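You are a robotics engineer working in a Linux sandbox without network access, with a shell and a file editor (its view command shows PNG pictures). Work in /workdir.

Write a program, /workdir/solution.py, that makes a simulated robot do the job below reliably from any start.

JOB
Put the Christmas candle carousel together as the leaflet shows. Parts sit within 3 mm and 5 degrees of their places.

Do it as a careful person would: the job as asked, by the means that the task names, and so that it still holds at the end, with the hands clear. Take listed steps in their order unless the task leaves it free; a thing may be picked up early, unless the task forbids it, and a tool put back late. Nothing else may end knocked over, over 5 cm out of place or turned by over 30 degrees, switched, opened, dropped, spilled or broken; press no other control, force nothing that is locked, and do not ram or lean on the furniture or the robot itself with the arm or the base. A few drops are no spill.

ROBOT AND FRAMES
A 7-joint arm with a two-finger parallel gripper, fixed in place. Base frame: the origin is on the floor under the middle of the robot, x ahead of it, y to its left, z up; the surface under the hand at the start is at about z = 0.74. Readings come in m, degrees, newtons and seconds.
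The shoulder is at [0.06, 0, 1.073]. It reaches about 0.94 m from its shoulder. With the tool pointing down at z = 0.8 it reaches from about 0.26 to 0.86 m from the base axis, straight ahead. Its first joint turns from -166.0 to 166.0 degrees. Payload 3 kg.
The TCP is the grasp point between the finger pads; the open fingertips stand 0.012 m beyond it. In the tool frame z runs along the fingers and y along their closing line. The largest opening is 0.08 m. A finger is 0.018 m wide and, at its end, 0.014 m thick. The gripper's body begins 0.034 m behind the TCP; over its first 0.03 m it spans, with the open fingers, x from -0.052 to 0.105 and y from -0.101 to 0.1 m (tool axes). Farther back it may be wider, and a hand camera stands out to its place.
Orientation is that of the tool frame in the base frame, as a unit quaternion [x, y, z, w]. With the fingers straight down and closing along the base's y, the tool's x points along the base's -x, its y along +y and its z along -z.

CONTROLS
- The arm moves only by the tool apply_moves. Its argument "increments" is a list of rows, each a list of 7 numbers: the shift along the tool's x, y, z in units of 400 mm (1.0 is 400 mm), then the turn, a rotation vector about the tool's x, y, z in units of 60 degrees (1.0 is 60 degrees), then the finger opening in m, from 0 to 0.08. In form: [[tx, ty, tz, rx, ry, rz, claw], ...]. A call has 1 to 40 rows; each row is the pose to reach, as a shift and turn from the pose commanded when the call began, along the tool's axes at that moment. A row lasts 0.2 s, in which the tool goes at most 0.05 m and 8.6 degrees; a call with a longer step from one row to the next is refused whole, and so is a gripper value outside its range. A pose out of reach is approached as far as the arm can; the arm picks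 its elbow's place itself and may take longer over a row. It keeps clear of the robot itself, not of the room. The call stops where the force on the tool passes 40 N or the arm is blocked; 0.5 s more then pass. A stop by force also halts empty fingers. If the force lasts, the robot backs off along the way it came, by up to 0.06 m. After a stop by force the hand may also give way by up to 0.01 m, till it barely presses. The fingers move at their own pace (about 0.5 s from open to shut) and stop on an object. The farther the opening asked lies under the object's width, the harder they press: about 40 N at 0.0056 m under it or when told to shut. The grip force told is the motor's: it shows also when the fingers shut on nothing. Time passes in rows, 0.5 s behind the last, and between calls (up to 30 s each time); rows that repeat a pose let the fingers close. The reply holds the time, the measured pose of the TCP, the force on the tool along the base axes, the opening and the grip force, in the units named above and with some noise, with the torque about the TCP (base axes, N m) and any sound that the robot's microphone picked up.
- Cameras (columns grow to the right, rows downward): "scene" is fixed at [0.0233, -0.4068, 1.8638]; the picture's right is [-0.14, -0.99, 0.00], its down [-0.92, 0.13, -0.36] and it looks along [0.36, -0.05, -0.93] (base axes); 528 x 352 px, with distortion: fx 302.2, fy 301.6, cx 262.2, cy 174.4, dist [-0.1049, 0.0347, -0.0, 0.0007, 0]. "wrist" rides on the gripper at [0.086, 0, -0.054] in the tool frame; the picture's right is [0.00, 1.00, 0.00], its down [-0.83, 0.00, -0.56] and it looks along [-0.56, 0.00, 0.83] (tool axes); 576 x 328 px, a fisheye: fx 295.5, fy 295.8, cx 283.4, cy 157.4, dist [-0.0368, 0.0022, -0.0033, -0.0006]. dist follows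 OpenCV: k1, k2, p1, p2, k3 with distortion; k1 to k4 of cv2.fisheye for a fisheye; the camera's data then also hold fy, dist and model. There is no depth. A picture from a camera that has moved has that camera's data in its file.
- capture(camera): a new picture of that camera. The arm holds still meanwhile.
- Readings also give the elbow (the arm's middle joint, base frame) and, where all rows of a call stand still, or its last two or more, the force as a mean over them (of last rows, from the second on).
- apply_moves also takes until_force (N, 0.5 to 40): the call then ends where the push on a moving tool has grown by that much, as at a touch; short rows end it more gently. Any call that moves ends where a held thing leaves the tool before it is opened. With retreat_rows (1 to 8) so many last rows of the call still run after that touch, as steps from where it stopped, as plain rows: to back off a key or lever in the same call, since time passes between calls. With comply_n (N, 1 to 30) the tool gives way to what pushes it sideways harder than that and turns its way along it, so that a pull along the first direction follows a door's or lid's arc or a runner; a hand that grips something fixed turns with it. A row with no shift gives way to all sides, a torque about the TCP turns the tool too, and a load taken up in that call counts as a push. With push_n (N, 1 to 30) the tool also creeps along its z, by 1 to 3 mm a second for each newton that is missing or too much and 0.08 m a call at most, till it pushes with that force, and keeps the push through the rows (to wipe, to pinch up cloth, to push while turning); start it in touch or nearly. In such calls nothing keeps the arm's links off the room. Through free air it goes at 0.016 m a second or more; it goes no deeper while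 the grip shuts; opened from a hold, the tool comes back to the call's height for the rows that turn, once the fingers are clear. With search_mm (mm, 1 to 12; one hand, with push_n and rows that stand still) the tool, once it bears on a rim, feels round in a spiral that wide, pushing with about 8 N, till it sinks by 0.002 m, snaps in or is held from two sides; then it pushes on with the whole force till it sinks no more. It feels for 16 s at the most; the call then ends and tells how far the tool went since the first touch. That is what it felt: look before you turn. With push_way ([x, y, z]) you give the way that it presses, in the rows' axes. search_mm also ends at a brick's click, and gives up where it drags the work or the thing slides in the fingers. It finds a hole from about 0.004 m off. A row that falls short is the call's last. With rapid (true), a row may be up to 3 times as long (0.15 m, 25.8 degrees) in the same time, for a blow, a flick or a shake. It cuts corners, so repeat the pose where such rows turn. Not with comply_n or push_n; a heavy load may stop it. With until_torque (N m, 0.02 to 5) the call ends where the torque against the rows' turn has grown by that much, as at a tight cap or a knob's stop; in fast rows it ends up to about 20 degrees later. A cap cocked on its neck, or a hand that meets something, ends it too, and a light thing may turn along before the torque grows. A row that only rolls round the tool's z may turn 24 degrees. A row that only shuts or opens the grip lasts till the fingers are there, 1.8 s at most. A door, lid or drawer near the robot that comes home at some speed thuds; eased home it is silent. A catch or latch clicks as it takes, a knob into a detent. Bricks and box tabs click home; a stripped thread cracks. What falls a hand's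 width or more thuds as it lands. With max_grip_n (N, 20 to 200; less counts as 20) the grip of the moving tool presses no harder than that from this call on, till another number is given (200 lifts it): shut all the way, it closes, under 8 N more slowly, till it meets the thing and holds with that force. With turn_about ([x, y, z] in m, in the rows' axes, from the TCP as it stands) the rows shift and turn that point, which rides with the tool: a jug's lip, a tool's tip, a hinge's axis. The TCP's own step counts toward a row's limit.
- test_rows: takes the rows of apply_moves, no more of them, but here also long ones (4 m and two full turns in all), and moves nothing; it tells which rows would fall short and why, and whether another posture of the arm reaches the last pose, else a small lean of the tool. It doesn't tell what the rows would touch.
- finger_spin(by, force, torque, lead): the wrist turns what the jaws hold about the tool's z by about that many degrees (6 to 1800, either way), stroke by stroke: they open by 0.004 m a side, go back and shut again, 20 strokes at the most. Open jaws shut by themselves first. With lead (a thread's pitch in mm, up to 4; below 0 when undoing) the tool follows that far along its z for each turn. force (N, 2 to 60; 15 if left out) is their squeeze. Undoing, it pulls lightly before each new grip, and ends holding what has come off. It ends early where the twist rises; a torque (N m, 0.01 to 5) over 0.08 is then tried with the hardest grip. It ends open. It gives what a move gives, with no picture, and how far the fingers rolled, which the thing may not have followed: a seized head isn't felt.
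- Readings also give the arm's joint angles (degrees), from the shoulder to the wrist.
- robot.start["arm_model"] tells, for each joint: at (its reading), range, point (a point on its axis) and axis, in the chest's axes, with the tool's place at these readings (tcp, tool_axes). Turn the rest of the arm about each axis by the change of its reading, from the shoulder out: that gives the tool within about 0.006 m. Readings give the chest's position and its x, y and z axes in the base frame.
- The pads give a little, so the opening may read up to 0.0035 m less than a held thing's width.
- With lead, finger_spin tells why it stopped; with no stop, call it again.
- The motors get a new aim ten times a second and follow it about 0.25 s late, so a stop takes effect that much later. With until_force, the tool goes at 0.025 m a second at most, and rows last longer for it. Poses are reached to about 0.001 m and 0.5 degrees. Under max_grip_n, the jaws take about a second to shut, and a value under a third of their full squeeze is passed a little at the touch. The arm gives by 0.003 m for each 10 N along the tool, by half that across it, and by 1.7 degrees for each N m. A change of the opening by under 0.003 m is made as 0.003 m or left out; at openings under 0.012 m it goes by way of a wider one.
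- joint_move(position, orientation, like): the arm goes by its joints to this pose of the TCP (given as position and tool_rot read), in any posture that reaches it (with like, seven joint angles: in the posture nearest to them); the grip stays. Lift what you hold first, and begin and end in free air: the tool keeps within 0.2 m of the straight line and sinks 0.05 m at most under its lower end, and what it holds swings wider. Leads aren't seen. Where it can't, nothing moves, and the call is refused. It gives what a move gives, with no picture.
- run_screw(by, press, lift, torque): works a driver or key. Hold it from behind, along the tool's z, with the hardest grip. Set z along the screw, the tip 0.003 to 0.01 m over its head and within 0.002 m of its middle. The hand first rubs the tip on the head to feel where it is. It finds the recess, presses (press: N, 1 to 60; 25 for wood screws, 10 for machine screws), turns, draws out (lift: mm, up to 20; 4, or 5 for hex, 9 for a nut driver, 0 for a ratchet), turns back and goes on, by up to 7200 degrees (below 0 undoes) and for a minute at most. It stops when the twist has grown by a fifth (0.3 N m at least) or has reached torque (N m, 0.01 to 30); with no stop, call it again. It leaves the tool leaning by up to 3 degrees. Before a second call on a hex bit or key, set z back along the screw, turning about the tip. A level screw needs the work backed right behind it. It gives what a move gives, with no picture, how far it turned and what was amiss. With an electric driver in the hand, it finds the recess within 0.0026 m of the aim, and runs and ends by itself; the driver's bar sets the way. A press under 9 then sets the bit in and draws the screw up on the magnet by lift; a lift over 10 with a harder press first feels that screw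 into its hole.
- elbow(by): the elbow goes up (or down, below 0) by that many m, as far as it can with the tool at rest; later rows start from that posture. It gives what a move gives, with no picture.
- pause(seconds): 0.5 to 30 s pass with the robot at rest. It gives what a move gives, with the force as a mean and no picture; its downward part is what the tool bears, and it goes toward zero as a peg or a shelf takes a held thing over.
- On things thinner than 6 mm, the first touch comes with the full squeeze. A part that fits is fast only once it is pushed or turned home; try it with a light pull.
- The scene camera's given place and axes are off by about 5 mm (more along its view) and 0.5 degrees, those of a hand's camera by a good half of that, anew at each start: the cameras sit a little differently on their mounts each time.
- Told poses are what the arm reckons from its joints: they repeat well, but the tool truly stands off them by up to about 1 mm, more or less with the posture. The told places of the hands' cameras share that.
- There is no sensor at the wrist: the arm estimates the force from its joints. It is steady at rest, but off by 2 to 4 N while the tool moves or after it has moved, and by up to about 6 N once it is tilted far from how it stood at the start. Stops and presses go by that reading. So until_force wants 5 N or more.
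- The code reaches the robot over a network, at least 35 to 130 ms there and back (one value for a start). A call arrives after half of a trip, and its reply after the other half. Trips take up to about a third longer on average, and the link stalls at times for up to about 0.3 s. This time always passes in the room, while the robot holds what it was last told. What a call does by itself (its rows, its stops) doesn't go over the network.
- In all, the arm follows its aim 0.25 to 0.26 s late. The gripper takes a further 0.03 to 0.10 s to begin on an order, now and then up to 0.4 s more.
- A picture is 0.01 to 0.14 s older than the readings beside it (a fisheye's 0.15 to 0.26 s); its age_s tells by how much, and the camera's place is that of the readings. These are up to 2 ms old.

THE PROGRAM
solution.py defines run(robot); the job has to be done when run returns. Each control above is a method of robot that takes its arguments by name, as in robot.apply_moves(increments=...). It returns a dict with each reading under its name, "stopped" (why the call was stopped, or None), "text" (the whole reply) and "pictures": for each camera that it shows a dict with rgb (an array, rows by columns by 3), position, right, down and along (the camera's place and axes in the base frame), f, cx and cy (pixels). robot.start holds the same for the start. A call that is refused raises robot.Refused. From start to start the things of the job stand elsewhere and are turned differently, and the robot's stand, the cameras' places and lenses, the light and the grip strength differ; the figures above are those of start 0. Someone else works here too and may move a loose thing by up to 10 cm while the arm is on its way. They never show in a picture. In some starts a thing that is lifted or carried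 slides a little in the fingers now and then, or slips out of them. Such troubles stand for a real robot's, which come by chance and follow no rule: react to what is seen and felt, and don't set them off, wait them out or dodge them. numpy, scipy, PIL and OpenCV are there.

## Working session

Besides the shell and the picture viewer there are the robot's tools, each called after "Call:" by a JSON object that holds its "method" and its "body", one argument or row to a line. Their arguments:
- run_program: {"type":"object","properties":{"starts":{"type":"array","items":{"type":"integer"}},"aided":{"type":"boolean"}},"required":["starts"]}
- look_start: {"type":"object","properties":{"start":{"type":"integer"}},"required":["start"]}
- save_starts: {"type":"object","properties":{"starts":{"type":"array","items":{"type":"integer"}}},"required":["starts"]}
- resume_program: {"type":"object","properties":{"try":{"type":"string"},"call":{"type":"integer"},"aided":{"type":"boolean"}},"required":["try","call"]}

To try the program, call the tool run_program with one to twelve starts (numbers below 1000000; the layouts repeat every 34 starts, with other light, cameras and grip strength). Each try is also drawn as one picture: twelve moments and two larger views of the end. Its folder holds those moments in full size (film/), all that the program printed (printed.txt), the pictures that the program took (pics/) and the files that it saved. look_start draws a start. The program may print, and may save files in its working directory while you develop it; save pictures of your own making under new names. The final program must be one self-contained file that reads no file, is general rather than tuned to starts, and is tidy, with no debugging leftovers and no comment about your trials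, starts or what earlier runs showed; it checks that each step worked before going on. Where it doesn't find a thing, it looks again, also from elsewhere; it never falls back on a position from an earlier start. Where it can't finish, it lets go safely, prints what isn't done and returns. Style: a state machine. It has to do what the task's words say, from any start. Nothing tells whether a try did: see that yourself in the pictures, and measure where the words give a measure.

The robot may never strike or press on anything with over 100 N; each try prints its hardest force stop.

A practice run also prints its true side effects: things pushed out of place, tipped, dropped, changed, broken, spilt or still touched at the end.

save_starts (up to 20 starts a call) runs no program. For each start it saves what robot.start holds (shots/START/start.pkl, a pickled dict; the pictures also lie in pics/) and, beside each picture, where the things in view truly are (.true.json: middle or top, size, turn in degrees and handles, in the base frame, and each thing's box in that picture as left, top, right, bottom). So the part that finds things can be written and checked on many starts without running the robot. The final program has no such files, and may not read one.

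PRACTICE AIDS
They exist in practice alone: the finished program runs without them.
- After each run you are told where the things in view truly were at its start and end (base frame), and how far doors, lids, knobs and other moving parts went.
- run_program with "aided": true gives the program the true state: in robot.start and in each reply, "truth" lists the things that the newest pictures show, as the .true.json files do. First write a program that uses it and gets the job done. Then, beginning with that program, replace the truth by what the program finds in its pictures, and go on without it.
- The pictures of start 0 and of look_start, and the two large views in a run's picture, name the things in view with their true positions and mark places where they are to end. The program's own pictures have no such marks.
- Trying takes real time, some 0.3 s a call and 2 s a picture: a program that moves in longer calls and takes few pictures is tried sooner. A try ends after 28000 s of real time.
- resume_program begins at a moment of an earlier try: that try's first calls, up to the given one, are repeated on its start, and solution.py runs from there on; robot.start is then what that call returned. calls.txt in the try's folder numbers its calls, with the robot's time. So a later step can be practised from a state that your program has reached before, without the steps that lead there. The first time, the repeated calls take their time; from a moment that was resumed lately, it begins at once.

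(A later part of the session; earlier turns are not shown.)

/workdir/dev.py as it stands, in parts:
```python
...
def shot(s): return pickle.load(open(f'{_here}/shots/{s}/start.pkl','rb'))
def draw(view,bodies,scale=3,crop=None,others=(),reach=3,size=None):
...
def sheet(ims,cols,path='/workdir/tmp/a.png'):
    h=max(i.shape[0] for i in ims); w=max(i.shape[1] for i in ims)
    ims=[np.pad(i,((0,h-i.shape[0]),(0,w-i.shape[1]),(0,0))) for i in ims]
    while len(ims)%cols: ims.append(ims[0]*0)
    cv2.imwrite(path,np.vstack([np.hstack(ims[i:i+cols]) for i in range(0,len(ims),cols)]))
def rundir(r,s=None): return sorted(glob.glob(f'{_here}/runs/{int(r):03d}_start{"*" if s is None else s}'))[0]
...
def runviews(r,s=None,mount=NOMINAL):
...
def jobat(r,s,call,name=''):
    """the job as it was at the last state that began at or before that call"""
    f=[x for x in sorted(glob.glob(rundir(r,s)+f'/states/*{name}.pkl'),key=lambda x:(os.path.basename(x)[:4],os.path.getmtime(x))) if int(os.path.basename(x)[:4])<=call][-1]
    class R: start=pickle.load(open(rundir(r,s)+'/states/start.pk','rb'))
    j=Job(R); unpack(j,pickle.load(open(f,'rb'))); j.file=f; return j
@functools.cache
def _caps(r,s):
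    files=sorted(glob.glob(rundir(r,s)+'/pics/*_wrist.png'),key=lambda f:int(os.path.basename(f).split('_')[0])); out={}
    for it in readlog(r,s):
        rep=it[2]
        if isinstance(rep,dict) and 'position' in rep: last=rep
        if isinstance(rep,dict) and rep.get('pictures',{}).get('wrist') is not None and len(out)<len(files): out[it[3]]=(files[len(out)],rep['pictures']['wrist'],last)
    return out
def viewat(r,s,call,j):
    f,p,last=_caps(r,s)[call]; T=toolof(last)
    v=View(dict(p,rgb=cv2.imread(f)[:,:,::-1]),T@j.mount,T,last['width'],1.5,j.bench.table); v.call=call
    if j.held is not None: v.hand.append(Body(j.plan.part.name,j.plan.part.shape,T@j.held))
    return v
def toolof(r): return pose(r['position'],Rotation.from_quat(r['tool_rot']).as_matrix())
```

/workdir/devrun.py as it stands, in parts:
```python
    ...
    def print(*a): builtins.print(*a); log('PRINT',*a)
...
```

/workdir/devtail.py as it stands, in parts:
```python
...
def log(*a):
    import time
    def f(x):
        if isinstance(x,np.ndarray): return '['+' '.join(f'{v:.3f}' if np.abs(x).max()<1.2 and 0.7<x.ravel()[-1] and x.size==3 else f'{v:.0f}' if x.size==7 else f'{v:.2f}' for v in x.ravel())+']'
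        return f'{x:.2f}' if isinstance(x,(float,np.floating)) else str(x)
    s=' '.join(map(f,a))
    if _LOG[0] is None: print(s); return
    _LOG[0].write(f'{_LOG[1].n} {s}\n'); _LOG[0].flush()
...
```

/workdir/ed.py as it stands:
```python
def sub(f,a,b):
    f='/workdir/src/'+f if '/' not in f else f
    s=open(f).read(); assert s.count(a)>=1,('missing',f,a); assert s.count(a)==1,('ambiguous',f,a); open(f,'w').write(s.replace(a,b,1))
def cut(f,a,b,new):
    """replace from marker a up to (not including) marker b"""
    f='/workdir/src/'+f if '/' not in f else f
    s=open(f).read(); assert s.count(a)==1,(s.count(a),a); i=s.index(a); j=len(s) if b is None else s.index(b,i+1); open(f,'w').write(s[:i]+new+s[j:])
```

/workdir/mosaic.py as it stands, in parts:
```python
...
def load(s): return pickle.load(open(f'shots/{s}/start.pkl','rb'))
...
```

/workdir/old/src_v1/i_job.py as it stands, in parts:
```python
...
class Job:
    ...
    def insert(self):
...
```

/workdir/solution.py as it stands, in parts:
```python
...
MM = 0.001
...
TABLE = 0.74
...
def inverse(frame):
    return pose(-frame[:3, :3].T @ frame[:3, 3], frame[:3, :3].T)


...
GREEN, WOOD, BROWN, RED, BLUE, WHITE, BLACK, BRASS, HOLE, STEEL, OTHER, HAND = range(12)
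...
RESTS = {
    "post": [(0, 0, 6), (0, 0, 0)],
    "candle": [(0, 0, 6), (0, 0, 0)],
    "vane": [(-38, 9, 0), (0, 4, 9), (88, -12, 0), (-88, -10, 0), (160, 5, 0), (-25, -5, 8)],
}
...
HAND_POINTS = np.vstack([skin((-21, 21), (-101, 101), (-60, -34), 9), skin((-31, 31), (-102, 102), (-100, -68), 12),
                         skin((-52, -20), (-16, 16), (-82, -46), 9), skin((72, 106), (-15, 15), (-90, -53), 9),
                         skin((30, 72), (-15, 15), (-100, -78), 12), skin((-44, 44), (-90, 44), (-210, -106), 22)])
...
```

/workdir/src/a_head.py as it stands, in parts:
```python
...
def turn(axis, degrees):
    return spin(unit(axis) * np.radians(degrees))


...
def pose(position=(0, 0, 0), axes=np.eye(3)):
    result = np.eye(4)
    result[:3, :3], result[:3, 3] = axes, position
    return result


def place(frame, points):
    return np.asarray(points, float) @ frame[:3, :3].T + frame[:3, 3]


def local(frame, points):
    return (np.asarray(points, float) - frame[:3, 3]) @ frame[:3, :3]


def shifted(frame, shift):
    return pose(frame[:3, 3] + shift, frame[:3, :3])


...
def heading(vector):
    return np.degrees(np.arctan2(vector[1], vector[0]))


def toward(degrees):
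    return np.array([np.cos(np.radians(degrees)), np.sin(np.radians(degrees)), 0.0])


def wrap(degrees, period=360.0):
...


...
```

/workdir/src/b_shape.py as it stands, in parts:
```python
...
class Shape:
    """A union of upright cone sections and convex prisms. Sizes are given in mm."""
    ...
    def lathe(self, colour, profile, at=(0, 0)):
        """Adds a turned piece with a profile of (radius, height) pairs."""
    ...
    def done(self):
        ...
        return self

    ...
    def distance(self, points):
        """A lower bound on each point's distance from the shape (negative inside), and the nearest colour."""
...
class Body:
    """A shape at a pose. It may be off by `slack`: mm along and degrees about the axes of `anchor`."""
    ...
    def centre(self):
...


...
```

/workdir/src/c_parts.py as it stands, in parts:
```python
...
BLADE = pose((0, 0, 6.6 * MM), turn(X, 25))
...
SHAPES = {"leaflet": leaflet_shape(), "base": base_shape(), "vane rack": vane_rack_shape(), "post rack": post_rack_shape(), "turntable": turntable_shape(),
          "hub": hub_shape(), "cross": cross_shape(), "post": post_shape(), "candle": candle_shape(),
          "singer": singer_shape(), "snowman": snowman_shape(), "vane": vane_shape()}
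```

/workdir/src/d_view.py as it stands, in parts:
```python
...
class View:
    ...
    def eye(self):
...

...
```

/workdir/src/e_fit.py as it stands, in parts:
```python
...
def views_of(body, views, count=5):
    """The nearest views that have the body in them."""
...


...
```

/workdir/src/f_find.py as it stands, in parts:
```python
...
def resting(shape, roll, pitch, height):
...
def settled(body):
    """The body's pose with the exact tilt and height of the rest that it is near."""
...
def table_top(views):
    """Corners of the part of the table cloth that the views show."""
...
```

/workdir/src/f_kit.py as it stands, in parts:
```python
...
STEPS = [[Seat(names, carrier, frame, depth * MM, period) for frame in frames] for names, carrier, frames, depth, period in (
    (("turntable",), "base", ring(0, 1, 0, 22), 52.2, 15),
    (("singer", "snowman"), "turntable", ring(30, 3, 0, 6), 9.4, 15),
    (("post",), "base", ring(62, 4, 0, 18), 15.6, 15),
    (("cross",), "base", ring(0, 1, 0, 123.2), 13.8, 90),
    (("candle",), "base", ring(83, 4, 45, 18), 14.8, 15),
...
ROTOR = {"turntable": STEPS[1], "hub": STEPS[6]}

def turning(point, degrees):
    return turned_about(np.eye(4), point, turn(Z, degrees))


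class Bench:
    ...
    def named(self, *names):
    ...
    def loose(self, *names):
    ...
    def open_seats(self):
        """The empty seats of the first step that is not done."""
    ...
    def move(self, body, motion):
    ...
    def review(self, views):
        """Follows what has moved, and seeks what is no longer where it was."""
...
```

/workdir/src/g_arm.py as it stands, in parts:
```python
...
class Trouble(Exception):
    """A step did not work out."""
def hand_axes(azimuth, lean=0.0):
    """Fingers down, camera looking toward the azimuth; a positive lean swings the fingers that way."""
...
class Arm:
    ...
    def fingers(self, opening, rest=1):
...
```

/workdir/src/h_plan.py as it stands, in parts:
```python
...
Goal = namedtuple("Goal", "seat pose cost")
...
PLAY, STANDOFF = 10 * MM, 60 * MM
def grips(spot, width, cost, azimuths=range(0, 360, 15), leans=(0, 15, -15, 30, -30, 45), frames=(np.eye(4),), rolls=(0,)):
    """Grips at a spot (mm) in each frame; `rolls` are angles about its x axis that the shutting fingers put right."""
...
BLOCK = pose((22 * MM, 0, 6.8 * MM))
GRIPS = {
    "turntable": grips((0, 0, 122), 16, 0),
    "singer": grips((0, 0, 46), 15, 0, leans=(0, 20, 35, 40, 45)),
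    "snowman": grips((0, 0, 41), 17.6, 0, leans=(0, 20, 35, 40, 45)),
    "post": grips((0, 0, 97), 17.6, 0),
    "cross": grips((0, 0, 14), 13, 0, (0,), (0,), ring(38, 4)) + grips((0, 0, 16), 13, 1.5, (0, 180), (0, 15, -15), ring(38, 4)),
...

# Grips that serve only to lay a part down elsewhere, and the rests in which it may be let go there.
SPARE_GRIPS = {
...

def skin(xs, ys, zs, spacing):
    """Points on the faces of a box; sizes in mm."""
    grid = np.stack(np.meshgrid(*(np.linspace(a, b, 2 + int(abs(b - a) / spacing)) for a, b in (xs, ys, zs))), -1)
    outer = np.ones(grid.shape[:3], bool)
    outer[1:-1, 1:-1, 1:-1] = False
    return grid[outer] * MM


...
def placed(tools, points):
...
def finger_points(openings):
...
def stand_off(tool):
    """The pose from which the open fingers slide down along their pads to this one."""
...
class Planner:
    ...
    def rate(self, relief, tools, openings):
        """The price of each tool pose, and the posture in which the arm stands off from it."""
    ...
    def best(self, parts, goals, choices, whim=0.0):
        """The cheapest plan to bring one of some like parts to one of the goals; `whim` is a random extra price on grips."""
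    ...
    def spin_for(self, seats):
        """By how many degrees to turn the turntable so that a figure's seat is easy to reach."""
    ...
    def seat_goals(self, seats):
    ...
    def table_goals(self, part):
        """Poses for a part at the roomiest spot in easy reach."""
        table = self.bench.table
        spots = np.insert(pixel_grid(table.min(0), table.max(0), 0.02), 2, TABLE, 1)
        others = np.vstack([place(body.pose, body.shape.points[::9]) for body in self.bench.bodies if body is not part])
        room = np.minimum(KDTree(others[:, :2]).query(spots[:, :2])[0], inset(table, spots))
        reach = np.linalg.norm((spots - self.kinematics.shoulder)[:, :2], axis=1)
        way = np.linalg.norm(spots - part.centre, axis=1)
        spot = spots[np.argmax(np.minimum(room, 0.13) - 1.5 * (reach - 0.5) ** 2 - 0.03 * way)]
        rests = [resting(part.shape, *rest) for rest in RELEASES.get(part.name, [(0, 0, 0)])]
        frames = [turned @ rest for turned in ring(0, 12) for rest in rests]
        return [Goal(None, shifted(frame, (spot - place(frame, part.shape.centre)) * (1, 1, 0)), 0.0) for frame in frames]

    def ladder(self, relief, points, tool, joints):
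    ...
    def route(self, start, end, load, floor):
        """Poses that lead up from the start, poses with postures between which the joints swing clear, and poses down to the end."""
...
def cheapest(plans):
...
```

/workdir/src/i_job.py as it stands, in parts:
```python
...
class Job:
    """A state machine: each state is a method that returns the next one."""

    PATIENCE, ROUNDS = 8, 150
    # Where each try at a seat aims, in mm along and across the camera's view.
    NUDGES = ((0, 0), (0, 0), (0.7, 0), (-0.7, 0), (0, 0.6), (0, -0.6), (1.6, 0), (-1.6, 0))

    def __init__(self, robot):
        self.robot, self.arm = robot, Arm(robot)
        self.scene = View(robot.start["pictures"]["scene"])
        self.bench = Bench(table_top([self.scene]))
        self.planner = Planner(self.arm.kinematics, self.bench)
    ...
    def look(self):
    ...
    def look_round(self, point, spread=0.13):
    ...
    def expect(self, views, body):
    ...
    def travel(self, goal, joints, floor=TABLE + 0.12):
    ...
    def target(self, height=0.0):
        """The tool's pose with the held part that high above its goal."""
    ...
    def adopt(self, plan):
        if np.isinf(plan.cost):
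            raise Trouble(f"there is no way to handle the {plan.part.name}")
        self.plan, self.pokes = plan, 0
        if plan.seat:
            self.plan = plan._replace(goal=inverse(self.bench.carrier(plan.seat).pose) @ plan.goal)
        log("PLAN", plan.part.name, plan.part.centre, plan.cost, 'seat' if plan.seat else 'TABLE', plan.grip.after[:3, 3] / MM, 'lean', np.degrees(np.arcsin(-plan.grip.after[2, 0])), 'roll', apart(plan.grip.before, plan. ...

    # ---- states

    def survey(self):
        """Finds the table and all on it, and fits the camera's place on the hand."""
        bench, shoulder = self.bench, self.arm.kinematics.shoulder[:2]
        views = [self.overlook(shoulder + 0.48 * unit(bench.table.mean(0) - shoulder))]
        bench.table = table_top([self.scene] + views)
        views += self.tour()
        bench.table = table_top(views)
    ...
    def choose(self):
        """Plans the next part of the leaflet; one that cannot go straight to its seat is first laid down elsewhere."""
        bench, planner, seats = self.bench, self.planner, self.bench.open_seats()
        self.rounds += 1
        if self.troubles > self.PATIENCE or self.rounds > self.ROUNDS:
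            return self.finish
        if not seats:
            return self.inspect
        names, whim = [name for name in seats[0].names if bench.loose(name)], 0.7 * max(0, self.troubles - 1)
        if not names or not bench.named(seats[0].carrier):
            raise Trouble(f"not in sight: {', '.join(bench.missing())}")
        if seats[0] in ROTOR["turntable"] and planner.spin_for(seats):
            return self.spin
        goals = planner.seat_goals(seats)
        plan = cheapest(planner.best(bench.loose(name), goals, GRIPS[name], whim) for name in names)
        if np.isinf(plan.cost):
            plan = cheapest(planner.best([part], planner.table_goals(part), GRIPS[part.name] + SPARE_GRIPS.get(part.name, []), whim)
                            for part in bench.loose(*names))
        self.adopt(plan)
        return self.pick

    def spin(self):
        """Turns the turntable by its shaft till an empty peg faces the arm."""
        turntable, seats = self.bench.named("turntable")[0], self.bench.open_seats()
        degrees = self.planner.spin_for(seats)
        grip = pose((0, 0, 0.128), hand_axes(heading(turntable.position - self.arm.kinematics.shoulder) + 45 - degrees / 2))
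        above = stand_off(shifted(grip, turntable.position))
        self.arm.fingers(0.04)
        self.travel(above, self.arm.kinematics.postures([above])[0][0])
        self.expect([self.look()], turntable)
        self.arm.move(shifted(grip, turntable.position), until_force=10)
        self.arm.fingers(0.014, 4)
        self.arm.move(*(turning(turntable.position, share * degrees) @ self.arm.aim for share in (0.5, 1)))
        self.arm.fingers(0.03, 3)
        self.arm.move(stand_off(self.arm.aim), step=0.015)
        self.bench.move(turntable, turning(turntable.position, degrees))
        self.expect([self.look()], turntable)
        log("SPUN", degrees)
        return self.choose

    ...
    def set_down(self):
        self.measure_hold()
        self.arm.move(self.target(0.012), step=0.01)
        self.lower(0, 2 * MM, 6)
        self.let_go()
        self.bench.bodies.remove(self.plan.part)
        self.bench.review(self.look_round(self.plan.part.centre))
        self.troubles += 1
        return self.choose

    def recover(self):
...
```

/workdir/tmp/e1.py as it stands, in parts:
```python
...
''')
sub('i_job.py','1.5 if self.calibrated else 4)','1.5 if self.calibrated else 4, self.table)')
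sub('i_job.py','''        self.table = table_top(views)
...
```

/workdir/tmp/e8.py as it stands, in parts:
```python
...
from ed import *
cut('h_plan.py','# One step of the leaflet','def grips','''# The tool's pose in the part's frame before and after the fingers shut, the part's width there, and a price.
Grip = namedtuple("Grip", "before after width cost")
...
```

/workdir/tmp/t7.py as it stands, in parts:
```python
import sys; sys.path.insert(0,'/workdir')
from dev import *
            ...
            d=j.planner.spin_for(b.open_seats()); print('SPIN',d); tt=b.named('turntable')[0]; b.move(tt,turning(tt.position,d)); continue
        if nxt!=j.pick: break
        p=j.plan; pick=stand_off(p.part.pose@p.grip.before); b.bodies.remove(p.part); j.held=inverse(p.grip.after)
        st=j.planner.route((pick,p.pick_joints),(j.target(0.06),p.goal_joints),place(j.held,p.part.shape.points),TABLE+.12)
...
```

```bash
cd /workdir && cat > tmp/e9.py <<'E'
import sys; sys.path.insert(0,'/workdir')
from ed import *
cut('h_plan.py','# Grips that serve only','def skin','''# All grips, with those that serve only to lay a part down elsewhere; and the rests in which it may be let go there, with prices.
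ALL_GRIPS = GRIPS | {
    "vane": GRIPS["vane"] + grips((0, 0, 8), 11.6, 0.5, (0, 180), (0, 10, -10, 22, -22), (BLOCK,), (0, 10, -10, 20, 30))
    + grips((0, 0, 7), 13.2, 0.5, (0, 180), (0, 15, -15), [BLOCK @ pose(axes=turn(X, roll)) for roll in (90, -90)], (0, 14, -14))
    + grips((0, 0, 0), 9.6, 0.5, (90, 270), (45, -45, 60, -60), (pose((0, 0, -16 * MM), turn(X, 180)),)),
}
RELEASES = {"vane": {(-25, 12, 1): 0.0, (-18, 12, 1): 0.3, (-8, 10, 1): 1.5, (-89, -5, 2): 5.0, (89, -5, 2): 5.0}}


''')
sub('h_plan.py','''        rests = [resting(part.shape, *rest) for rest in RELEASES.get(part.name, [(0, 0, 0)])]
        frames = [turned @ rest for turned in ring(0, 12) for rest in rests]
        return [Goal(None, shifted(frame, (spot - place(frame, part.shape.centre)) * (1, 1, 0)), 0.0) for frame in frames]
''','''        frames = [(turned @ resting(part.shape, *rest), cost)
                  for turned in ring(0, 12) for rest, cost in RELEASES.get(part.name, {(0, 0, 0): 0.0}).items()]
        return [Goal(None, shifted(frame, (spot - place(frame, part.shape.centre)) * (1, 1, 0)), cost) for frame, cost in frames]

    def lay_aside(self, part, whim):
        return self.best([part], self.table_goals(part), ALL_GRIPS[part.name], whim)

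    def crowded(self, part):
        """Whether a part that can be gripped now will be too near the carousel for that when its turn comes."""
        base = self.bench.named("base")[0]
        if np.linalg.norm(part.centre - base.centre) > 0.26:
            return False
        before, _, widths, prices = map(np.array, zip(*ALL_GRIPS[part.name]))
        now, later = (np.min(prices + self.rate(self.relief([part], extra), settled(part) @ before, widths + PLAY)[0])
                      for extra in ([], [Body("carousel", carousel_shape(part.name), base.pose)]))
        return later > now + 3

    def topple(self, vane):
        """For a vane on its edge: a path on which the shut fingers lay it flat, and the posture to begin in; else None."""
        frame = settled(vane)
        if abs(frame[2, 1]) < 0.9:
            return None
        edge = place(frame @ BLADE, np.array([80, -21 * np.sign(frame[2, 1]), 0]) * MM)
        way, relief, choices = heading(-frame[:3, 2]), self.relief([vane]), []
        for azimuth, half in ((0, 9), (90, 14), (180, 9), (270, 14)):
            path = np.array([pose(edge + ((ahead - half) * toward(way) + (up + 12) * Z) * MM, hand_axes(way + azimuth))
                             for ahead, up in ((-28 if frame[2, 1] > 0 else 0, 31), (8, 30), (20, 24), (28, 14))])
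            costs, joints = self.rate(relief, path, np.zeros(len(path)))
            choices.append((costs.max(), path, joints[0]))
        cost, path, joints = min(choices, key=lambda choice: choice[0])
        return (path, joints) if np.isfinite(cost) else None
''')
sub('f_kit.py','''def turning(''','''@functools.cache
def carousel_shape(name):
    """The room that the carousel takes once the parts of this name are on."""
    shape, frames = Shape(5), {"base": np.eye(4)}
    for seat, *_ in STEPS:
        frames[seat.names[0]] = frames[seat.carrier] @ seat.frame
        points = place(frames[seat.names[0]], SHAPES[seat.names[0]].points) / MM
        radius = np.linalg.norm(points[:, :2], axis=1).max()
        shape.lathe(WOOD, [(radius, 0), (radius, points[:, 2].max())])
        if name in seat.names:
            break
    return shape.done()


def turning(''')
cut('i_job.py','        if seats[0] in ROTOR["turntable"] and','    def spin(self)','''        for part in filter(planner.crowded, bench.loose(*GRIPS)):
            plan = planner.lay_aside(part, whim)
            if np.isfinite(plan.cost) and self.troubles < 4:
                return self.adopt(plan)
        if seats[0] in ROTOR["turntable"] and planner.spin_for(seats):
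            return self.spin
        goals = planner.seat_goals(seats)
        plan = cheapest(planner.best(bench.loose(name), goals, GRIPS[name], whim) for name in names)
        if plan.cost > self.DETOUR_COST:
            aside = cheapest(planner.lay_aside(part, whim) for part in bench.loose(*names))
            if np.isinf(plan.cost) and names == ["vane"] and self.troubles % 3 < 2 and any(map(planner.topple, bench.loose("vane"))):
                return self.topple
            if aside.cost + self.DETOUR_COST < plan.cost:
                plan = aside
        return self.adopt(plan)

    def topple(self):
        """Tips over a vane that stands on its edge."""
        vane = next(filter(self.planner.topple, self.bench.loose("vane")))
        path, joints = self.planner.topple(vane)
        self.arm.fingers(0.004)
        self.travel(stand_off(path[0]), joints)
        known = vane.centre
        self.expect([self.look()], vane)
        self.arm.move(*(shifted(tool, (vane.centre - known) * (1, 1, 0)) for tool in path), step=0.005, until_force=10)
        self.arm.move(stand_off(self.arm.aim))
        log("TOPPLED")
        return self.find_again(vane)

''')
sub('i_job.py','''        self.bench.bodies.remove(self.plan.part)
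        self.bench.review(self.look_round(self.plan.part.centre))
        self.troubles += 1
        return self.choose
''','''        return self.find_again(self.plan.part)
''')
sub('i_job.py','''plan.pick_joints, plan.goal_joints)

''','''plan.pick_joints, plan.goal_joints)
        return self.pick if self.held is None else self.carry

    def find_again(self, part):
        self.bench.bodies.remove(part)
        self.bench.review(self.look_round(part.centre))
        log("found", [(body.centre, Rotation.from_matrix(body.pose[:3, :3]).as_euler("xyz", True).round()) for body in self.bench.bodies[-1:]])
        return self.choose

''')
sub('i_job.py','''        self.adopt(plan)
        return self.carry
''','''        return self.adopt(plan)
''')
sub('i_job.py','PATIENCE, ROUNDS = 8, 150','PATIENCE, ROUNDS, DETOUR_COST = 8, 80, 5.0')
sub('/workdir/tmp/t7.py','''        if nxt!=j.pick: break
''','''        def flat(v): f=pose(axes=turn(Z,heading(v.pose[:3,0])))@resting(v.shape,*RESTS[v.name][0]); v.pose=shifted(f,(v.centre-place(f,v.shape.centre))*(1,1,0))
        if nxt==j.topple: print('TOPPLE'); flat(next(filter(j.planner.topple,b.loose('vane')))); continue
        if nxt!=j.pick: print('END',s); break
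''')
E
python3 tmp/e9.py;  time python3 tmp/t7.py 15 0 1 2 3 5 8 25 > tmp/o.txt; grep -c PLAN tmp/o.txt; awk '/PLAN/ && $6>3.6 || /TABLE/ || /route/ || /SPIN|END|TOPP/' tmp/o.txt | cut -c1-200
```

```text
19
SPIN -135.0
PLAN vane [0.233 0.360 0.750] 5.03 seat [22.00 0.00 13.80] lean -0.00 roll 25.00 [105 12 -29 162 47 -7 -128] [35 8 0 120 0 52 50]
TOPPLE
PLAN vane [0.322 0.711 0.747] 5.55 seat [22.00 0.00 13.80] lean -10.00 roll 25.00 [77 67 -23 54 48 67 109] [46 9 -1 117 -10 59 -55]Traceback (most recent call last):
  File "/workdir/tmp/t7.py", line 10, in <module>
    nxt=j.choose()
  File "/workdir/src/i_job.py", line 198, in choose
    return self.adopt(plan)
           ~~~~~~~~~~^^^^^^
  File "/workdir/src/i_job.py", line 142, in adopt
    raise Trouble(f"there is no way to handle the {plan.part.name}")
dev.Trouble: there is no way to handle the vane

real	0m40.596s
user	1m5.893s
sys	0m1.554s
```

```bash
cd /workdir && cat > tmp/t16.py <<'E'
import sys; sys.path.insert(0,'/workdir')
from dev import *
s=15;r=11
B=[Body(n,SHAPES[n],p) for n,p in pickle.load(open(f'tmp/world{r}_{s}.pkl','rb'))]
class R: start=shot(s)
j=Job(R); b=j.bench; b.bodies=B; V=runviews(r,s)[1:9]; b.table=table_top(V); P=j.planner
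v=min(b.named('vane'),key=lambda v:np.linalg.norm(v.centre[:2]-(.546,.472))); print(b.named('base')[0].centre)
before, _, widths, prices = map(np.array, zip(*ALL_GRIPS['vane'])); T=settled(v)@before; rel=P.relief([v])
print(np.min(prices+P.rate(rel,T,widths+PLAY)[0]), rel.cost(placed(T,finger_points(widths+PLAY)),0)[:48], rel.cost(placed(T,HAND_POINTS),.5)[:48])
for w in V: w.table=b.table
sheet([draw(w,[v],1.3,others=B) for w in views_of(v,V,2)],2)
E
python3 tmp/t16.py
```

```text
[0.4824 0.3393 0.7799]
inf [inf  0. inf  0. inf  0.  0.  0.  0.  0. inf  0. inf  0.  0.  0. inf  0. inf  0. inf  0.  0.  0.  0.  0. inf  0. inf  0.  0.  0.  0.  0. inf  0. inf  0.  0.  0.  0.  0.
 inf  0. inf  0.  0.  0.] [inf inf inf inf inf inf inf inf inf inf inf inf inf inf inf inf inf inf inf inf inf inf inf inf inf inf inf inf inf inf inf inf inf inf inf inf inf inf inf inf inf inf
 inf inf inf inf inf inf]
```

View /workdir/tmp/a.png

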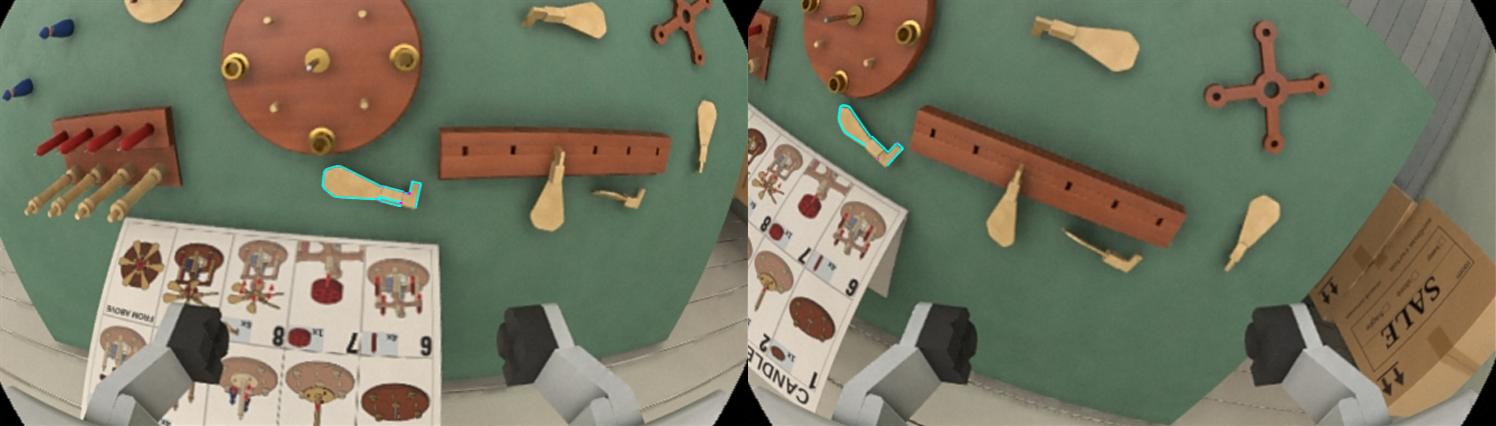

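```bash
cd /workdir && cat > tmp/e9.py <<'E'
import sys; sys.path.insert(0,'/workdir')
from ed import *
sub('h_plan.py','''    + grips((0, 0, 0), 9.6,''','''    + grips((0, 0, 15.2), 39.9, 1, (90, 270), (0,), (BLADE @ pose((15.2 * MM, 0, 0)),))
    + grips((0, 0, 10.7), 9.6, 1.5, (0, 180), (0,), [pose((0, 0, -13 * MM), turn(X, roll) @ turn(Z, 90)) for roll in (90, -90)], (11, -11))
    + grips((0, 0, 0), 9.6,''')
E
python3 tmp/e9.py;  export OMP_NUM_THREADS=1; (python3 tmp/t7.py 15 0 1 2 > tmp/o.txt & python3 tmp/t7.py 3 5 8 25 > tmp/o2.txt; wait); cat tmp/o2.txt >> tmp/o.txt; grep -c PLAN tmp/o.txt; awk '/PLAN/ && $6>3.6 || /TABLE/ || /route/ || /SPIN|END|TOPP/' tmp/o.txt | cut -c1-200
```

```text
166
PLAN vane [0.546 0.472 0.752] 1.09 TABLE [15.20 -6.42 20.38] lean 25.00 roll 0.00 [40 48 4 80 9 64 5] [80 14 -1 139 -3 39 -98]
SPIN -135.0
PLAN vane [0.233 0.360 0.750] 5.04 seat [22.00 0.00 13.80] lean -0.00 roll 25.00 [105 12 -29 162 47 -7 -128] [42 7 0 122 0 52 -63]
route 0.66 3
TOPPLE
PLAN vane [0.322 0.711 0.747] 5.74 seat [22.00 0.00 13.80] lean -10.00 roll 25.00 [77 67 -23 54 48 67 109] [39 -6 -1 141 2 36 -189]
END 15
SPIN -135.0
PLAN vane [0.539 0.458 0.756] 1.06 TABLE [15.20 -6.42 20.38] lean 25.00 roll 0.00 [40 45 4 85 9 63 1] [-5 27 -0 118 -1 47 -95]
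SPIN -135.0
PLAN vane [0.009 0.461 0.757] 4.48 seat [22.00 0.00 13.80] lean -0.00 roll 7.00 [13 74 73 122 -50 60 -193] [40 0 0 130 0 51 47]
PLAN vane [0.201 0.307 0.760] 2.90 TABLE [15.20 -6.42 20.38] lean 25.00 roll 0.00 [60 -1 5 160 37 27 15] [76 15 2 137 5 39 -77]
END 3
PLAN vane [0.383 0.466 0.761] 0.31 TABLE [22.00 0.00 13.80] lean -0.00 roll 0.00 [55 22 1 126 1 36 10] [101 53 1 72 2 83 68]
SPIN -135.0
PLAN vane [0.102 0.603 0.748] 5.17 seat [22.00 0.00 15.80] lean -0.00 roll 30.00 [100 34 -7 108 -19 51 37] [42 -0 0 131 0 50 -65]
END 5
SPIN -135.0
PLAN vane [0.369 0.214 0.753] 4.26 seat [22.00 0.00 13.80] lean -0.00 roll 25.00 [32 9 2 150 29 30 97] [8 -23 -12 154 -6 48 -187]
END 8
PLAN vane [0.578 0.321 0.748] 1.06 TABLE [15.20 -6.42 20.38] lean 25.00 roll 0.00 [30 37 3 100 7 57 -12] [78 39 2 95 4 57 -73]
SPIN -105.0
PLAN singer [0.911 -0.018 0.770] 3.73 seat [0.00 0.00 46.00] lean 35.00 roll 0.00 [-7 61 8 69 11 17 -27] [15 56 12 64 28 64 -105]
PLAN candle [0.715 0.153 0.782] 0.07 TABLE [0.00 0.00 55.00] lean -0.00 roll 0.00 [13 36 0 99 -0 45 -0] [56 18 0 131 -0 31 12]
PLAN candle [0.355 0.445 0.782] 0.12 TABLE [0.00 0.00 55.00] lean -0.00 roll 0.00 [56 17 0 131 -0 32 12] [56 18 0 131 -0 31 12]
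PLAN candle [0.355 0.445 0.782] 0.12 TABLE [0.00 0.00 55.00] lean -0.00 roll 0.00 [56 17 0 131 -0 32 12] [56 18 0 131 -0 31 12]
PLAN candle [0.355 0.445 0.782] 0.12 TABLE [0.00 0.00 55.00] lean -0.00 roll 0.00 [56 17 0 131 -0 32 12] [56 18 0 131 -0 31 12]
PLAN candle [0.355 0.445 0.782] 0.12 TABLE [0.00 0.00 55.00] lean -0.00 roll 0.00 [56 17 0 131 -0 32 12] [56 18 0 131 -0 31 12]
PLAN candle [0.355 0.445 0.782] 0.12 TABLE [0.00 0.00 55.00] lean -0.00 roll 0.00 [56 17 0 131 -0 32 12] [56 18 0 131 -0 31 12]
PLAN candle [0.355 0.445 0.782] 0.12 TABLE [0.00 0.00 55.00] lean -0.00 roll 0.00 [56 17 0 131 -0 32 12] [56 18 0 131 -0 31 12]
PLAN candle [0.355 0.445 0.782] 0.12 TABLE [0.00 0.00 55.00] lean -0.00 roll 0.00 [56 17 0 131 -0 32 12] [56 18 0 131 -0 31 12]
PLAN candle [0.355 0.445 0.782] 0.12 TABLE [0.00 0.00 55.00] lean -0.00 roll 0.00 [56 17 0 131 -0 32 12] [56 18 0 131 -0 31 12]
PLAN candle [0.355 0.445 0.782] 0.12 TABLE [0.00 0.00 55.00] lean -0.00 roll 0.00 [56 17 0 131 -0 32 12] [56 18 0 131 -0 31 12]
PLAN candle [0.355 0.445 0.782] 0.12 TABLE [0.00 0.00 55.00] lean -0.00 roll 0.00 [56 17 0 131 -0 32 12] [56 18 0 131 -0 31 12]
PLAN candle [0.355 0.445 0.782] 0.12 TABLE [0.00 0.00 55.00] lean -0.00 roll 0.00 [56 17 0 131 -0 32 12] [56 18 0 131 -0 31 12]
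PLAN candle [0.355 0.445 0.782] 0.12 TABLE [0.00 0.00 55.00] lean -0.00 roll 0.00 [56 17 0 131 -0 32 12] [56 18 0 131 -0 31 12]
PLAN candle [0.355 0.445 0.782] 0.12 TABLE [0.00 0.00 55.00] lean -0.00 roll 0.00 [56 17 0 131 -0 32 12] [56 18 0 131 -0 31 12]
PLAN candle [0.355 0.445 0.782] 0.12 TABLE [0.00 0.00 55.00] lean -0.00 roll 0.00 [56 17 0 131 -0 32 12] [56 18 0 131 -0 31 12]
PLAN candle [0.355 0.445 0.782] 0.12 TABLE [0.00 0.00 55.00] lean -0.00 roll 0.00 [56 17 0 131 -0 32 12] [56 18 0 131 -0 31 12]
PLAN candle [0.355 0.445 0.782] 0.12 TABLE [0.00 0.00 55.00] lean -0.00 roll 0.00 [56 17 0 131 -0 32 12] [56 18 0 131 -0 31 12]
PLAN candle [0.355 0.445 0.782] 0.12 TABLE [0.00 0.00 55.00] lean -0.00 roll 0.00 [56 17 0 131 -0 32 12] [56 18 0 131 -0 31 12]
PLAN candle [0.355 0.445 0.782] 0.12 TABLE [0.00 0.00 55.00] lean -0.00 roll 0.00 [56 17 0 131 -0 32 12] [56 18 0 131 -0 31 12]
PLAN candle [0.355 0.445 0.782] 0.12 TABLE [0.00 0.00 55.00] lean -0.00 roll 0.00 [56 17 0 131 -0 32 12] [56 18 0 131 -0 31 12]
PLAN candle [0.355 0.445 0.782] 0.12 TABLE [0.00 0.00 55.00] lean -0.00 roll 0.00 [56 17 0 131 -0 32 12] [56 18 0 131 -0 31 12]
PLAN candle [0.355 0.445 0.782] 0.12 TABLE [0.00 0.00 55.00] lean -0.00 roll 0.00 [56 17 0 131 -0 32 12] [56 18 0 131 -0 31 12]
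PLAN candle [0.355 0.445 0.782] 0.12 TABLE [0.00 0.00 55.00] lean -0.00 roll 0.00 [56 17 0 131 -0 32 12] [56 18 0 131 -0 31 12]
PLAN candle [0.355 0.445 0.782] 0.12 TABLE [0.00 0.00 55.00] lean -0.00 roll 0.00 [56 17 0 131 -0 32 12] [56 18 0 131 -0 31 12]
PLAN candle [0.355 0.445 0.782] 0.12 TABLE [0.00 0.00 55.00] lean -0.00 roll 0.00 [56 17 0 131 -0 32 12] [56 18 0 131 -0 31 12]
PLAN candle [0.355 0.445 0.782] 0.12 TABLE [0.00 0.00 55.00] lean -0.00 roll 0.00 [56 17 0 131 -0 32 12] [56 18 0 131 -0 31 12]
PLAN candle [0.355 0.445 0.782] 0.12 TABLE [0.00 0.00 55.00] lean -0.00 roll 0.00 [56 17 0 131 -0 32 12] [56 18 0 131 -0 31 12]
PLAN candle [0.355 0.445 0.782] 0.12 TABLE [0.00 0.00 55.00] lean -0.00 roll 0.00 [56 17 0 131 -0 32 12] [56 18 0 131 -0 31 12]
PLAN candle [0.355 0.445 0.782] 0.12 TABLE [0.00 0.00 55.00] lean -0.00 roll 0.00 [56 17 0 131 -0 32 12] [56 18 0 131 -0 31 12]
PLAN candle [0.355 0.445 0.782] 0.12 TABLE [0.00 0.00 55.00] lean -0.00 roll 0.00 [56 17 0 131 -0 32 12] [56 18 0 131 -0 31 12]
PLAN candle [0.355 0.445 0.782] 0.12 TABLE [0.00 0.00 55.00] lean -0.00 roll 0.00 [56 17 0 131 -0 32 12] [56 18 0 131 -0 31 12]
PLAN candle [0.355 0.445 0.782] 0.12 TABLE [0.00 0.00 55.00] lean -0.00 roll 0.00 [56 17 0 131 -0 32 12] [56 18 0 131 -0 31 12]
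PLAN candle [0.355 0.445 0.782] 0.12 TABLE [0.00 0.00 55.00] lean -0.00 roll 0.00 [56 17 0 131 -0 32 12] [56 18 0 131 -0 31 12]
PLAN candle [0.355 0.445 0.782] 0.12 TABLE [0.00 0.00 55.00] lean -0.00 roll 0.00 [56 17 0 131 -0 32 12] [56 18 0 131 -0 31 12]
PLAN candle [0.355 0.445 0.782] 0.12 TABLE [0.00 0.00 55.00] lean -0.00 roll 0.00 [56 17 0 131 -0 32 12] [56 18 0 131 -0 31 12]
PLAN candle [0.355 0.445 0.782] 0.12 TABLE [0.00 0.00 55.00] lean -0.00 roll 0.00 [56 17 0 131 -0 32 12] [56 18 0 131 -0 31 12]
PLAN candle [0.355 0.445 0.782] 0.12 TABLE [0.00 0.00 55.00] lean -0.00 roll 0.00 [56 17 0 131 -0 32 12] [56 18 0 131 -0 31 12]
PLAN candle [0.355 0.445 0.782] 0.12 TABLE [0.00 0.00 55.00] lean -0.00 roll 0.00 [56 17 0 131 -0 32 12] [56 18 0 131 -0 31 12]
PLAN candle [0.355 0.445 0.782] 0.12 TABLE [0.00 0.00 55.00] lean -0.00 roll 0.00 [56 17 0 131 -0 32 12] [56 18 0 131 -0 31 12]
PLAN candle [0.355 0.445 0.782] 0.12 TABLE [0.00 0.00 55.00] lean -0.00 roll 0.00 [56 17 0 131 -0 32 12] [56 18 0 131 -0 31 12]
PLAN candle [0.355 0.445 0.782] 0.12 TABLE [0.00 0.00 55.00] lean -0.00 roll 0.00 [56 17 0 131 -0 32 12] [56 18 0 131 -0 31 12]
PLAN candle [0.355 0.445 0.782] 0.12 TABLE [0.00 0.00 55.00] lean -0.00 roll 0.00 [56 17 0 131 -0 32 12] [56 18 0 131 -0 31 12]
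PLAN candle [0.355 0.445 0.782] 0.12 TABLE [0.00 0.00 55.00] lean -0.00 roll 0.00 [56 17 0 131 -0 32 12] [56 18 0 131 -0 31 12]
PLAN candle [0.355 0.445 0.782] 0.12 TABLE [0.00 0.00 55.00] lean -0.00 roll 0.00 [56 17 0 131 -0 32 12] [56 18 0 131 -0 31 12]
PLAN candle [0.355 0.445 0.782] 0.12 TABLE [0.00 0.00 55.00] lean -0.00 roll 0.00 [56 17 0 131 -0 32 12] [56 18 0 131 -0 31 12]
PLAN candle [0.355 0.445 0.782] 0.12 TABLE [0.00 0.00 55.00] lean -0.00 roll 0.00 [56 17 0 131 -0 32 12] [56 18 0 131 -0 31 12]
PLAN candle [0.355 0.445 0.782] 0.12 TABLE [0.00 0.00 55.00] lean -0.00 roll 0.00 [56 17 0 131 -0 32 12] [56 18 0 131 -0 31 12]
PLAN candle [0.355 0.445 0.782] 0.12 TABLE [0.00 0.00 55.00] lean -0.00 roll 0.00 [56 17 0 131 -0 32 12] [56 18 0 131 -0 31 12]
PLAN candle [0.355 0.445 0.782] 0.12 TABLE [0.00 0.00 55.00] lean -0.00 roll 0.00 [56 17 0 131 -0 32 12] [56 18 0 131 -0 31 12]
PLAN candle [0.355 0.445 0.782] 0.12 TABLE [0.00 0.00 55.00] lean -0.00 roll 0.00 [56 17 0 131 -0 32 12] [56 18 0 131 -0 31 12]
PLAN candle [0.355 0.445 0.782] 0.12 TABLE [0.00 0.00 55.00] lean -0.00 roll 0.00 [56 17 0 131 -0 32 12] [56 18 0 131 -0 31 12]
PLAN candle [0.355 0.445 0.782] 0.12 TABLE [0.00 0.00 55.00] lean -0.00 roll 0.00 [56 17 0 131 -0 32 12] [56 18 0 131 -0 31 12]
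PLAN candle [0.355 0.445 0.782] 0.12 TABLE [0.00 0.00 55.00] lean -0.00 roll 0.00 [56 17 0 131 -0 32 12] [56 18 0 131 -0 31 12]
PLAN candle [0.355 0.445 0.782] 0.12 TABLE [0.00 0.00 55.00] lean -0.00 roll 0.00 [56 17 0 131 -0 32 12] [56 18 0 131 -0 31 12]
PLAN candle [0.355 0.445 0.782] 0.12 TABLE [0.00 0.00 55.00] lean -0.00 roll 0.00 [56 17 0 131 -0 32 12] [56 18 0 131 -0 31 12]
PLAN candle [0.355 0.445 0.782] 0.12 TABLE [0.00 0.00 55.00] lean -0.00 roll 0.00 [56 17 0 131 -0 32 12] [56 18 0 131 -0 31 12]
PLAN candle [0.355 0.445 0.782] 0.12 TABLE [0.00 0.00 55.00] lean -0.00 roll 0.00 [56 17 0 131 -0 32 12] [56 18 0 131 -0 31 12]
PLAN candle [0.355 0.445 0.782] 0.12 TABLE [0.00 0.00 55.00] lean -0.00 roll 0.00 [56 17 0 131 -0 32 12] [56 18 0 131 -0 31 12]
PLAN candle [0.355 0.445 0.782] 0.12 TABLE [0.00 0.00 55.00] lean -0.00 roll 0.00 [56 17 0 131 -0 32 12] [56 18 0 131 -0 31 12]
PLAN candle [0.355 0.445 0.782] 0.12 TABLE [0.00 0.00 55.00] lean -0.00 roll 0.00 [56 17 0 131 -0 32 12] [56 18 0 131 -0 31 12]
PLAN candle [0.355 0.445 0.782] 0.12 TABLE [0.00 0.00 55.00] lean -0.00 roll 0.00 [56 17 0 131 -0 32 12] [56 18 0 131 -0 31 12]
PLAN candle [0.355 0.445 0.782] 0.12 TABLE [0.00 0.00 55.00] lean -0.00 roll 0.00 [56 17 0 131 -0 32 12] [56 18 0 131 -0 31 12]
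PLAN candle [0.355 0.445 0.782] 0.12 TABLE [0.00 0.00 55.00] lean -0.00 roll 0.00 [56 17 0 131 -0 32 12] [56 18 0 131 -0 31 12]
PLAN candle [0.355 0.445 0.782] 0.12 TABLE [0.00 0.00 55.00] lean -0.00 roll 0.00 [56 17 0 131 -0 32 12] [56 18 0 131 -0 31 12]
PLAN candle [0.355 0.445 0.782] 0.12 TABLE [0.00 0.00 55.00] lean -0.00 roll 0.00 [56 17 0 131 -0 32 12] [56 18 0 131 -0 31 12]
PLAN candle [0.355 0.445 0.782] 0.12 TABLE [0.00 0.00 55.00] lean -0.00 roll 0.00 [56 17 0 131 -0 32 12] [56 18 0 131 -0 31 12]
END 25Traceback (most recent call last):
  File "/workdir/tmp/t7.py", line 10, in <module>
    nxt=j.choose()
  File "/workdir/src/i_job.py", line 198, in choose
    return self.adopt(plan)
           ~~~~~~~~~~^^^^^^
  File "/workdir/src/i_job.py", line 142, in adopt
    raise Trouble(f"there is no way to handle the {plan.part.name}")
dev.Trouble: there is no way to handle the singer
```

```bash
cd /workdir && cat > tmp/t7.py <<'E'
import sys; sys.path.insert(0,'/workdir')
from dev import *
def world(s):
    if os.path.exists(f'tmp/w_{s}.txt'): r,st=open(f'tmp/w_{s}.txt').read().split(); return jobat(r,st,min(int(os.path.basename(f)[:4]) for f in glob.glob(rundir(r,st)+'/states/*choose.pkl')),'choose')
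    class R: start=shot(s)
    j=Job(R); j.bench.bodies=[Body(n,SHAPES[n],p) for n,p in pickle.load(open(f'tmp/world11_{s}.pkl','rb'))]; j.bench.table=table_top(runviews(11,s)[1:9]); return j
def play(j,s):
    b=j.bench; tables=0
    def flat(v): f=pose(axes=turn(Z,heading(v.pose[:3,0])))@resting(v.shape,*(RESTS[v.name][0] if v.name=='vane' else (0,0,0))); v.pose=shifted(f,(v.centre-place(f,v.shape.centre))*(1,1,0))
    try:
      while True:
        nxt=j.choose()
        if nxt==j.spin:
            d=j.planner.spin_for(b.open_seats()); print('spin',d); tt=b.named('turntable')[0]; b.move(tt,turning(tt.position,d)); continue
        if nxt==j.topple: print('TOPPLE'); flat(next(filter(j.planner.topple,b.loose('vane')))); continue
        if nxt!=j.pick: print('END',s,len(b.seated)); break
        p=j.plan; pick=stand_off(p.part.pose@p.grip.before); b.bodies.remove(p.part); j.held=inverse(p.grip.after)
        st=j.planner.route((pick,p.pick_joints),(j.target(0.06),p.goal_joints),place(j.held,p.part.shape.points),TABLE+.12)
        p.part.pose=j.target()@j.held; b.bodies.append(p.part); j.held=None
        if p.seat: b.seated[p.seat]=p.part; tables=0
        else: flat(p.part); tables+=1
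        if tables>3: raise Trouble('loop')
    except Trouble as e: print('END',s,'FAIL',e)
if __name__=='__main__':
    for s in map(int,sys.argv[1:]): play(world(s),s)
E
cat > tmp/t16.py <<'E'
from t7 import *
j=world(0); play(j,0); P=j.planner; b=j.bench
for v in b.loose('singer','snowman'): print('XX',v.name,v.centre,np.linalg.norm(v.centre[:2]-(.06,0)),[(o.name,(o.shape.distance(local(o.pose,v.centre[None]))[0]).round(3).item()) for o in b.bodies if o is not v and np.linalg.norm(o.centre-v.centre)<o.shape.radius+.08])
j=world(25); play(j,25); P=j.planner; b=j.bench; base=b.named('base')[0]; lf=b.named('leaflet')[0]
print('XX',base.centre,local(lf.pose,base.position))
g=P.seat_goals(b.open_seats())[0]; print('XX',local(lf.pose,g.pose[:3,3]))
G=grips((0,0,55),13.6,0,leans=range(-60,61,10))+grips((0,0,66),13.6,0,leans=range(-60,61,10))
_,after,w,pr=map(np.array,zip(*G)); T=g.pose@after; rel=P.relief()
c=rel.cost(placed(T,finger_points(w+PLAY)),0)+rel.cost(placed(T,HAND_POINTS),.5); r,q=P.rate(rel,T,w+PLAY)
for i in np.flatnonzero(np.isfinite(c)): print('XX',after[i][2,3],round(np.degrees(np.arcsin(-after[i][2,0]))),round(wrap(heading(T[i][:3,1])-90-heading(g.pose[:3,0]))),c[i],r[i].round(1),q[i].round())
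E
cd tmp && python3 -c "
import os; os.chdir('..'); import sys; sys.path.insert(0,'tmp'); exec(open('tmp/t16.py').read())" | grep XX | cut -c1-330
```

```text
XX singer [ 0.2663 -0.7969  0.7624] 0.8231561764663076 [('leaflet', 0.043), ('post rack', 0.075), ('post', 0.115), ('post', 0.091), ('post', 0.088)]
XX [0.7184 0.4051 0.779 ] [-0.1649 -0.0045 -0.0058]
XX [-0.0823 -0.0105  0.0129]
XX 0.055 -40 0 0.25 inf [35. 71. -5. 31.  0. 99. -7.]
XX 0.055 -30 0 0.5 inf [34. 71. -4. 31.  0. 92. -7.]
XX 0.05499999999999999 -40 15 0.5 inf [ 41.  72. -15.  31.   0.  97. -23.]
XX 0.05499999999999999 -30 15 0.5 inf [ 38.  72. -11.  31.   0.  91. -22.]
XX 0.055 -40 30 1.25 inf [ 45.  74. -24.  31.   0.  94. -38.]
XX 0.055 20 165 1.25 inf [  31.   72.    3.   31.    0.   86. -172.]
XX 0.055 0 180 3.25 inf [  32.   73.    0.   31.   -0.   72. -187.]
XX 0.055 10 180 0.25 inf [  33.   72.   -1.   31.    0.   79. -186.]
XX 0.055 20 180 0.5 inf [  33.   72.   -2.   31.    0.   86. -186.]
XX 0.055000000000000014 20 -165 1.25 inf [  33.   72.    1.   31.   -8.   85. -199.]
XX 0.05499999999999999 -40 -30 1.25 inf [23. 72. 16. 31.  0. 97. 25.]
XX 0.05499999999999999 -40 -15 0.25 inf [29. 71.  6. 31.  0. 99.  9.]
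XX 0.05499999999999999 -30 -15 0.5 inf [30. 71.  4. 31.  0. 92.  9.]
XX 0.066 -40 0 0.25 inf [ 35.  71.  -5.  31.   0. 100.  -7.]
XX 0.066 -30 0 0.25 inf [34. 71. -4. 31.  0. 93. -7.]
XX 0.06599999999999999 -40 15 0.5 inf [ 41.  72. -16.  31.   0.  98. -23.]
XX 0.06599999999999999 -30 15 0.5 inf [ 38.  71. -11.  31.   0.  92. -22.]
XX 0.06599999999999999 -20 15 1.25 inf [ 36.  71.  -8.  31.   0.  86. -21.]
XX 0.066 -40 30 1.25 inf [ 45.  73. -25.  31.   0.  95. -38.]
XX 0.066 40 150 3.25 inf [  23.   72.   17.   31.    0.   98. -155.]
XX 0.066 20 165 1.25 inf [  31.   71.    3.   31.    0.   87. -172.]
XX 0.066 30 165 1.25 inf [  30.   71.    5.   31.    0.   93. -171.]
XX 0.066 0 180 3.25 inf [  32.   72.    0.   31.   -0.   72. -187.]
XX 0.066 10 180 0.25 inf [  33.   71.   -1.   31.    0.   80. -186.]
XX 0.066 20 180 0.5 inf [  34.   71.   -2.   31.    0.   87. -186.]
XX 0.066 30 180 3.25 inf [  34.   71.   -4.   31.    0.   93. -187.]
XX 0.06600000000000002 20 -165 1.25 inf [  33.   71.    2.   31.   -9.   86. -199.]
XX 0.06600000000000002 30 -165 1.25 inf [  35.   71.    1.   31.  -11.   92. -199.]
XX 0.06599999999999999 -50 -30 1.25 inf [ 21.  73.  22.  31.   0. 103.  28.]
XX 0.06599999999999999 -40 -30 1.25 inf [23. 72. 17. 31.  0. 98. 25.]
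XX 0.06599999999999999 -40 -15 0.25 inf [29. 71.  6. 31.  0. 99.  9.]
XX 0.06599999999999999 -30 -15 0.5 inf [30. 71.  5. 31.  0. 93.  9.]
XX 0.06599999999999999 -20 -15 3.25 inf [31. 71.  3. 31.  0. 87.  8.]
```

```bash
cd /workdir && python3 - <<'E'
import json,glob,numpy as np
out=[]
for s in range(34):
    t=json.load(open(glob.glob(f'shots/{s}/pics/*scene*.true.json')[0]))
    if s==0: print(str(t)[:400])
    t=t if isinstance(t,list) else t['things']
    R=lambda o:round(float(np.hypot(*(np.array(o.get('middle',o.get('top'))[:2])-(.06,0)))),2)
    b=[R(o) for o in t if 'base' in o['name']]
    f=max(t,key=R); n=min(t,key=R)
    out.append(f"{s}:{b} {f['name'].split()[-1][:5]} {R(f)} {n['name'].split()[-1][:4]} {R(n)}")
print(' | '.join(out))
E
```

```text
{'time_s': 0.0, 'things': [{'name': 'carousel base', 'centre': [0.402, -0.488, 0.777], 'size': [0.204, 0.204, 0.075], 'yaw': 25.0, 'tilt': 0, 'foot_top_z': [0.74, 0.815], 'box': [244, 162, 297, 212]}, {'name': 'carousel turntable', 'centre': [0.094, -0.784, 0.814], 'size': [0.09, 0.09, 0.149], 'yaw': -127.0, 'tilt': 0, 'foot_top_z': [0.74, 0.889], 'box': [350, 242, 376, 267]}, {'name': 'snowman fiTraceback (most recent call last):
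  File "<stdin>", line 8, in <module>
  File "<stdin>", line 7, in <lambda>
TypeError: 'NoneType' object is not subscriptable
```

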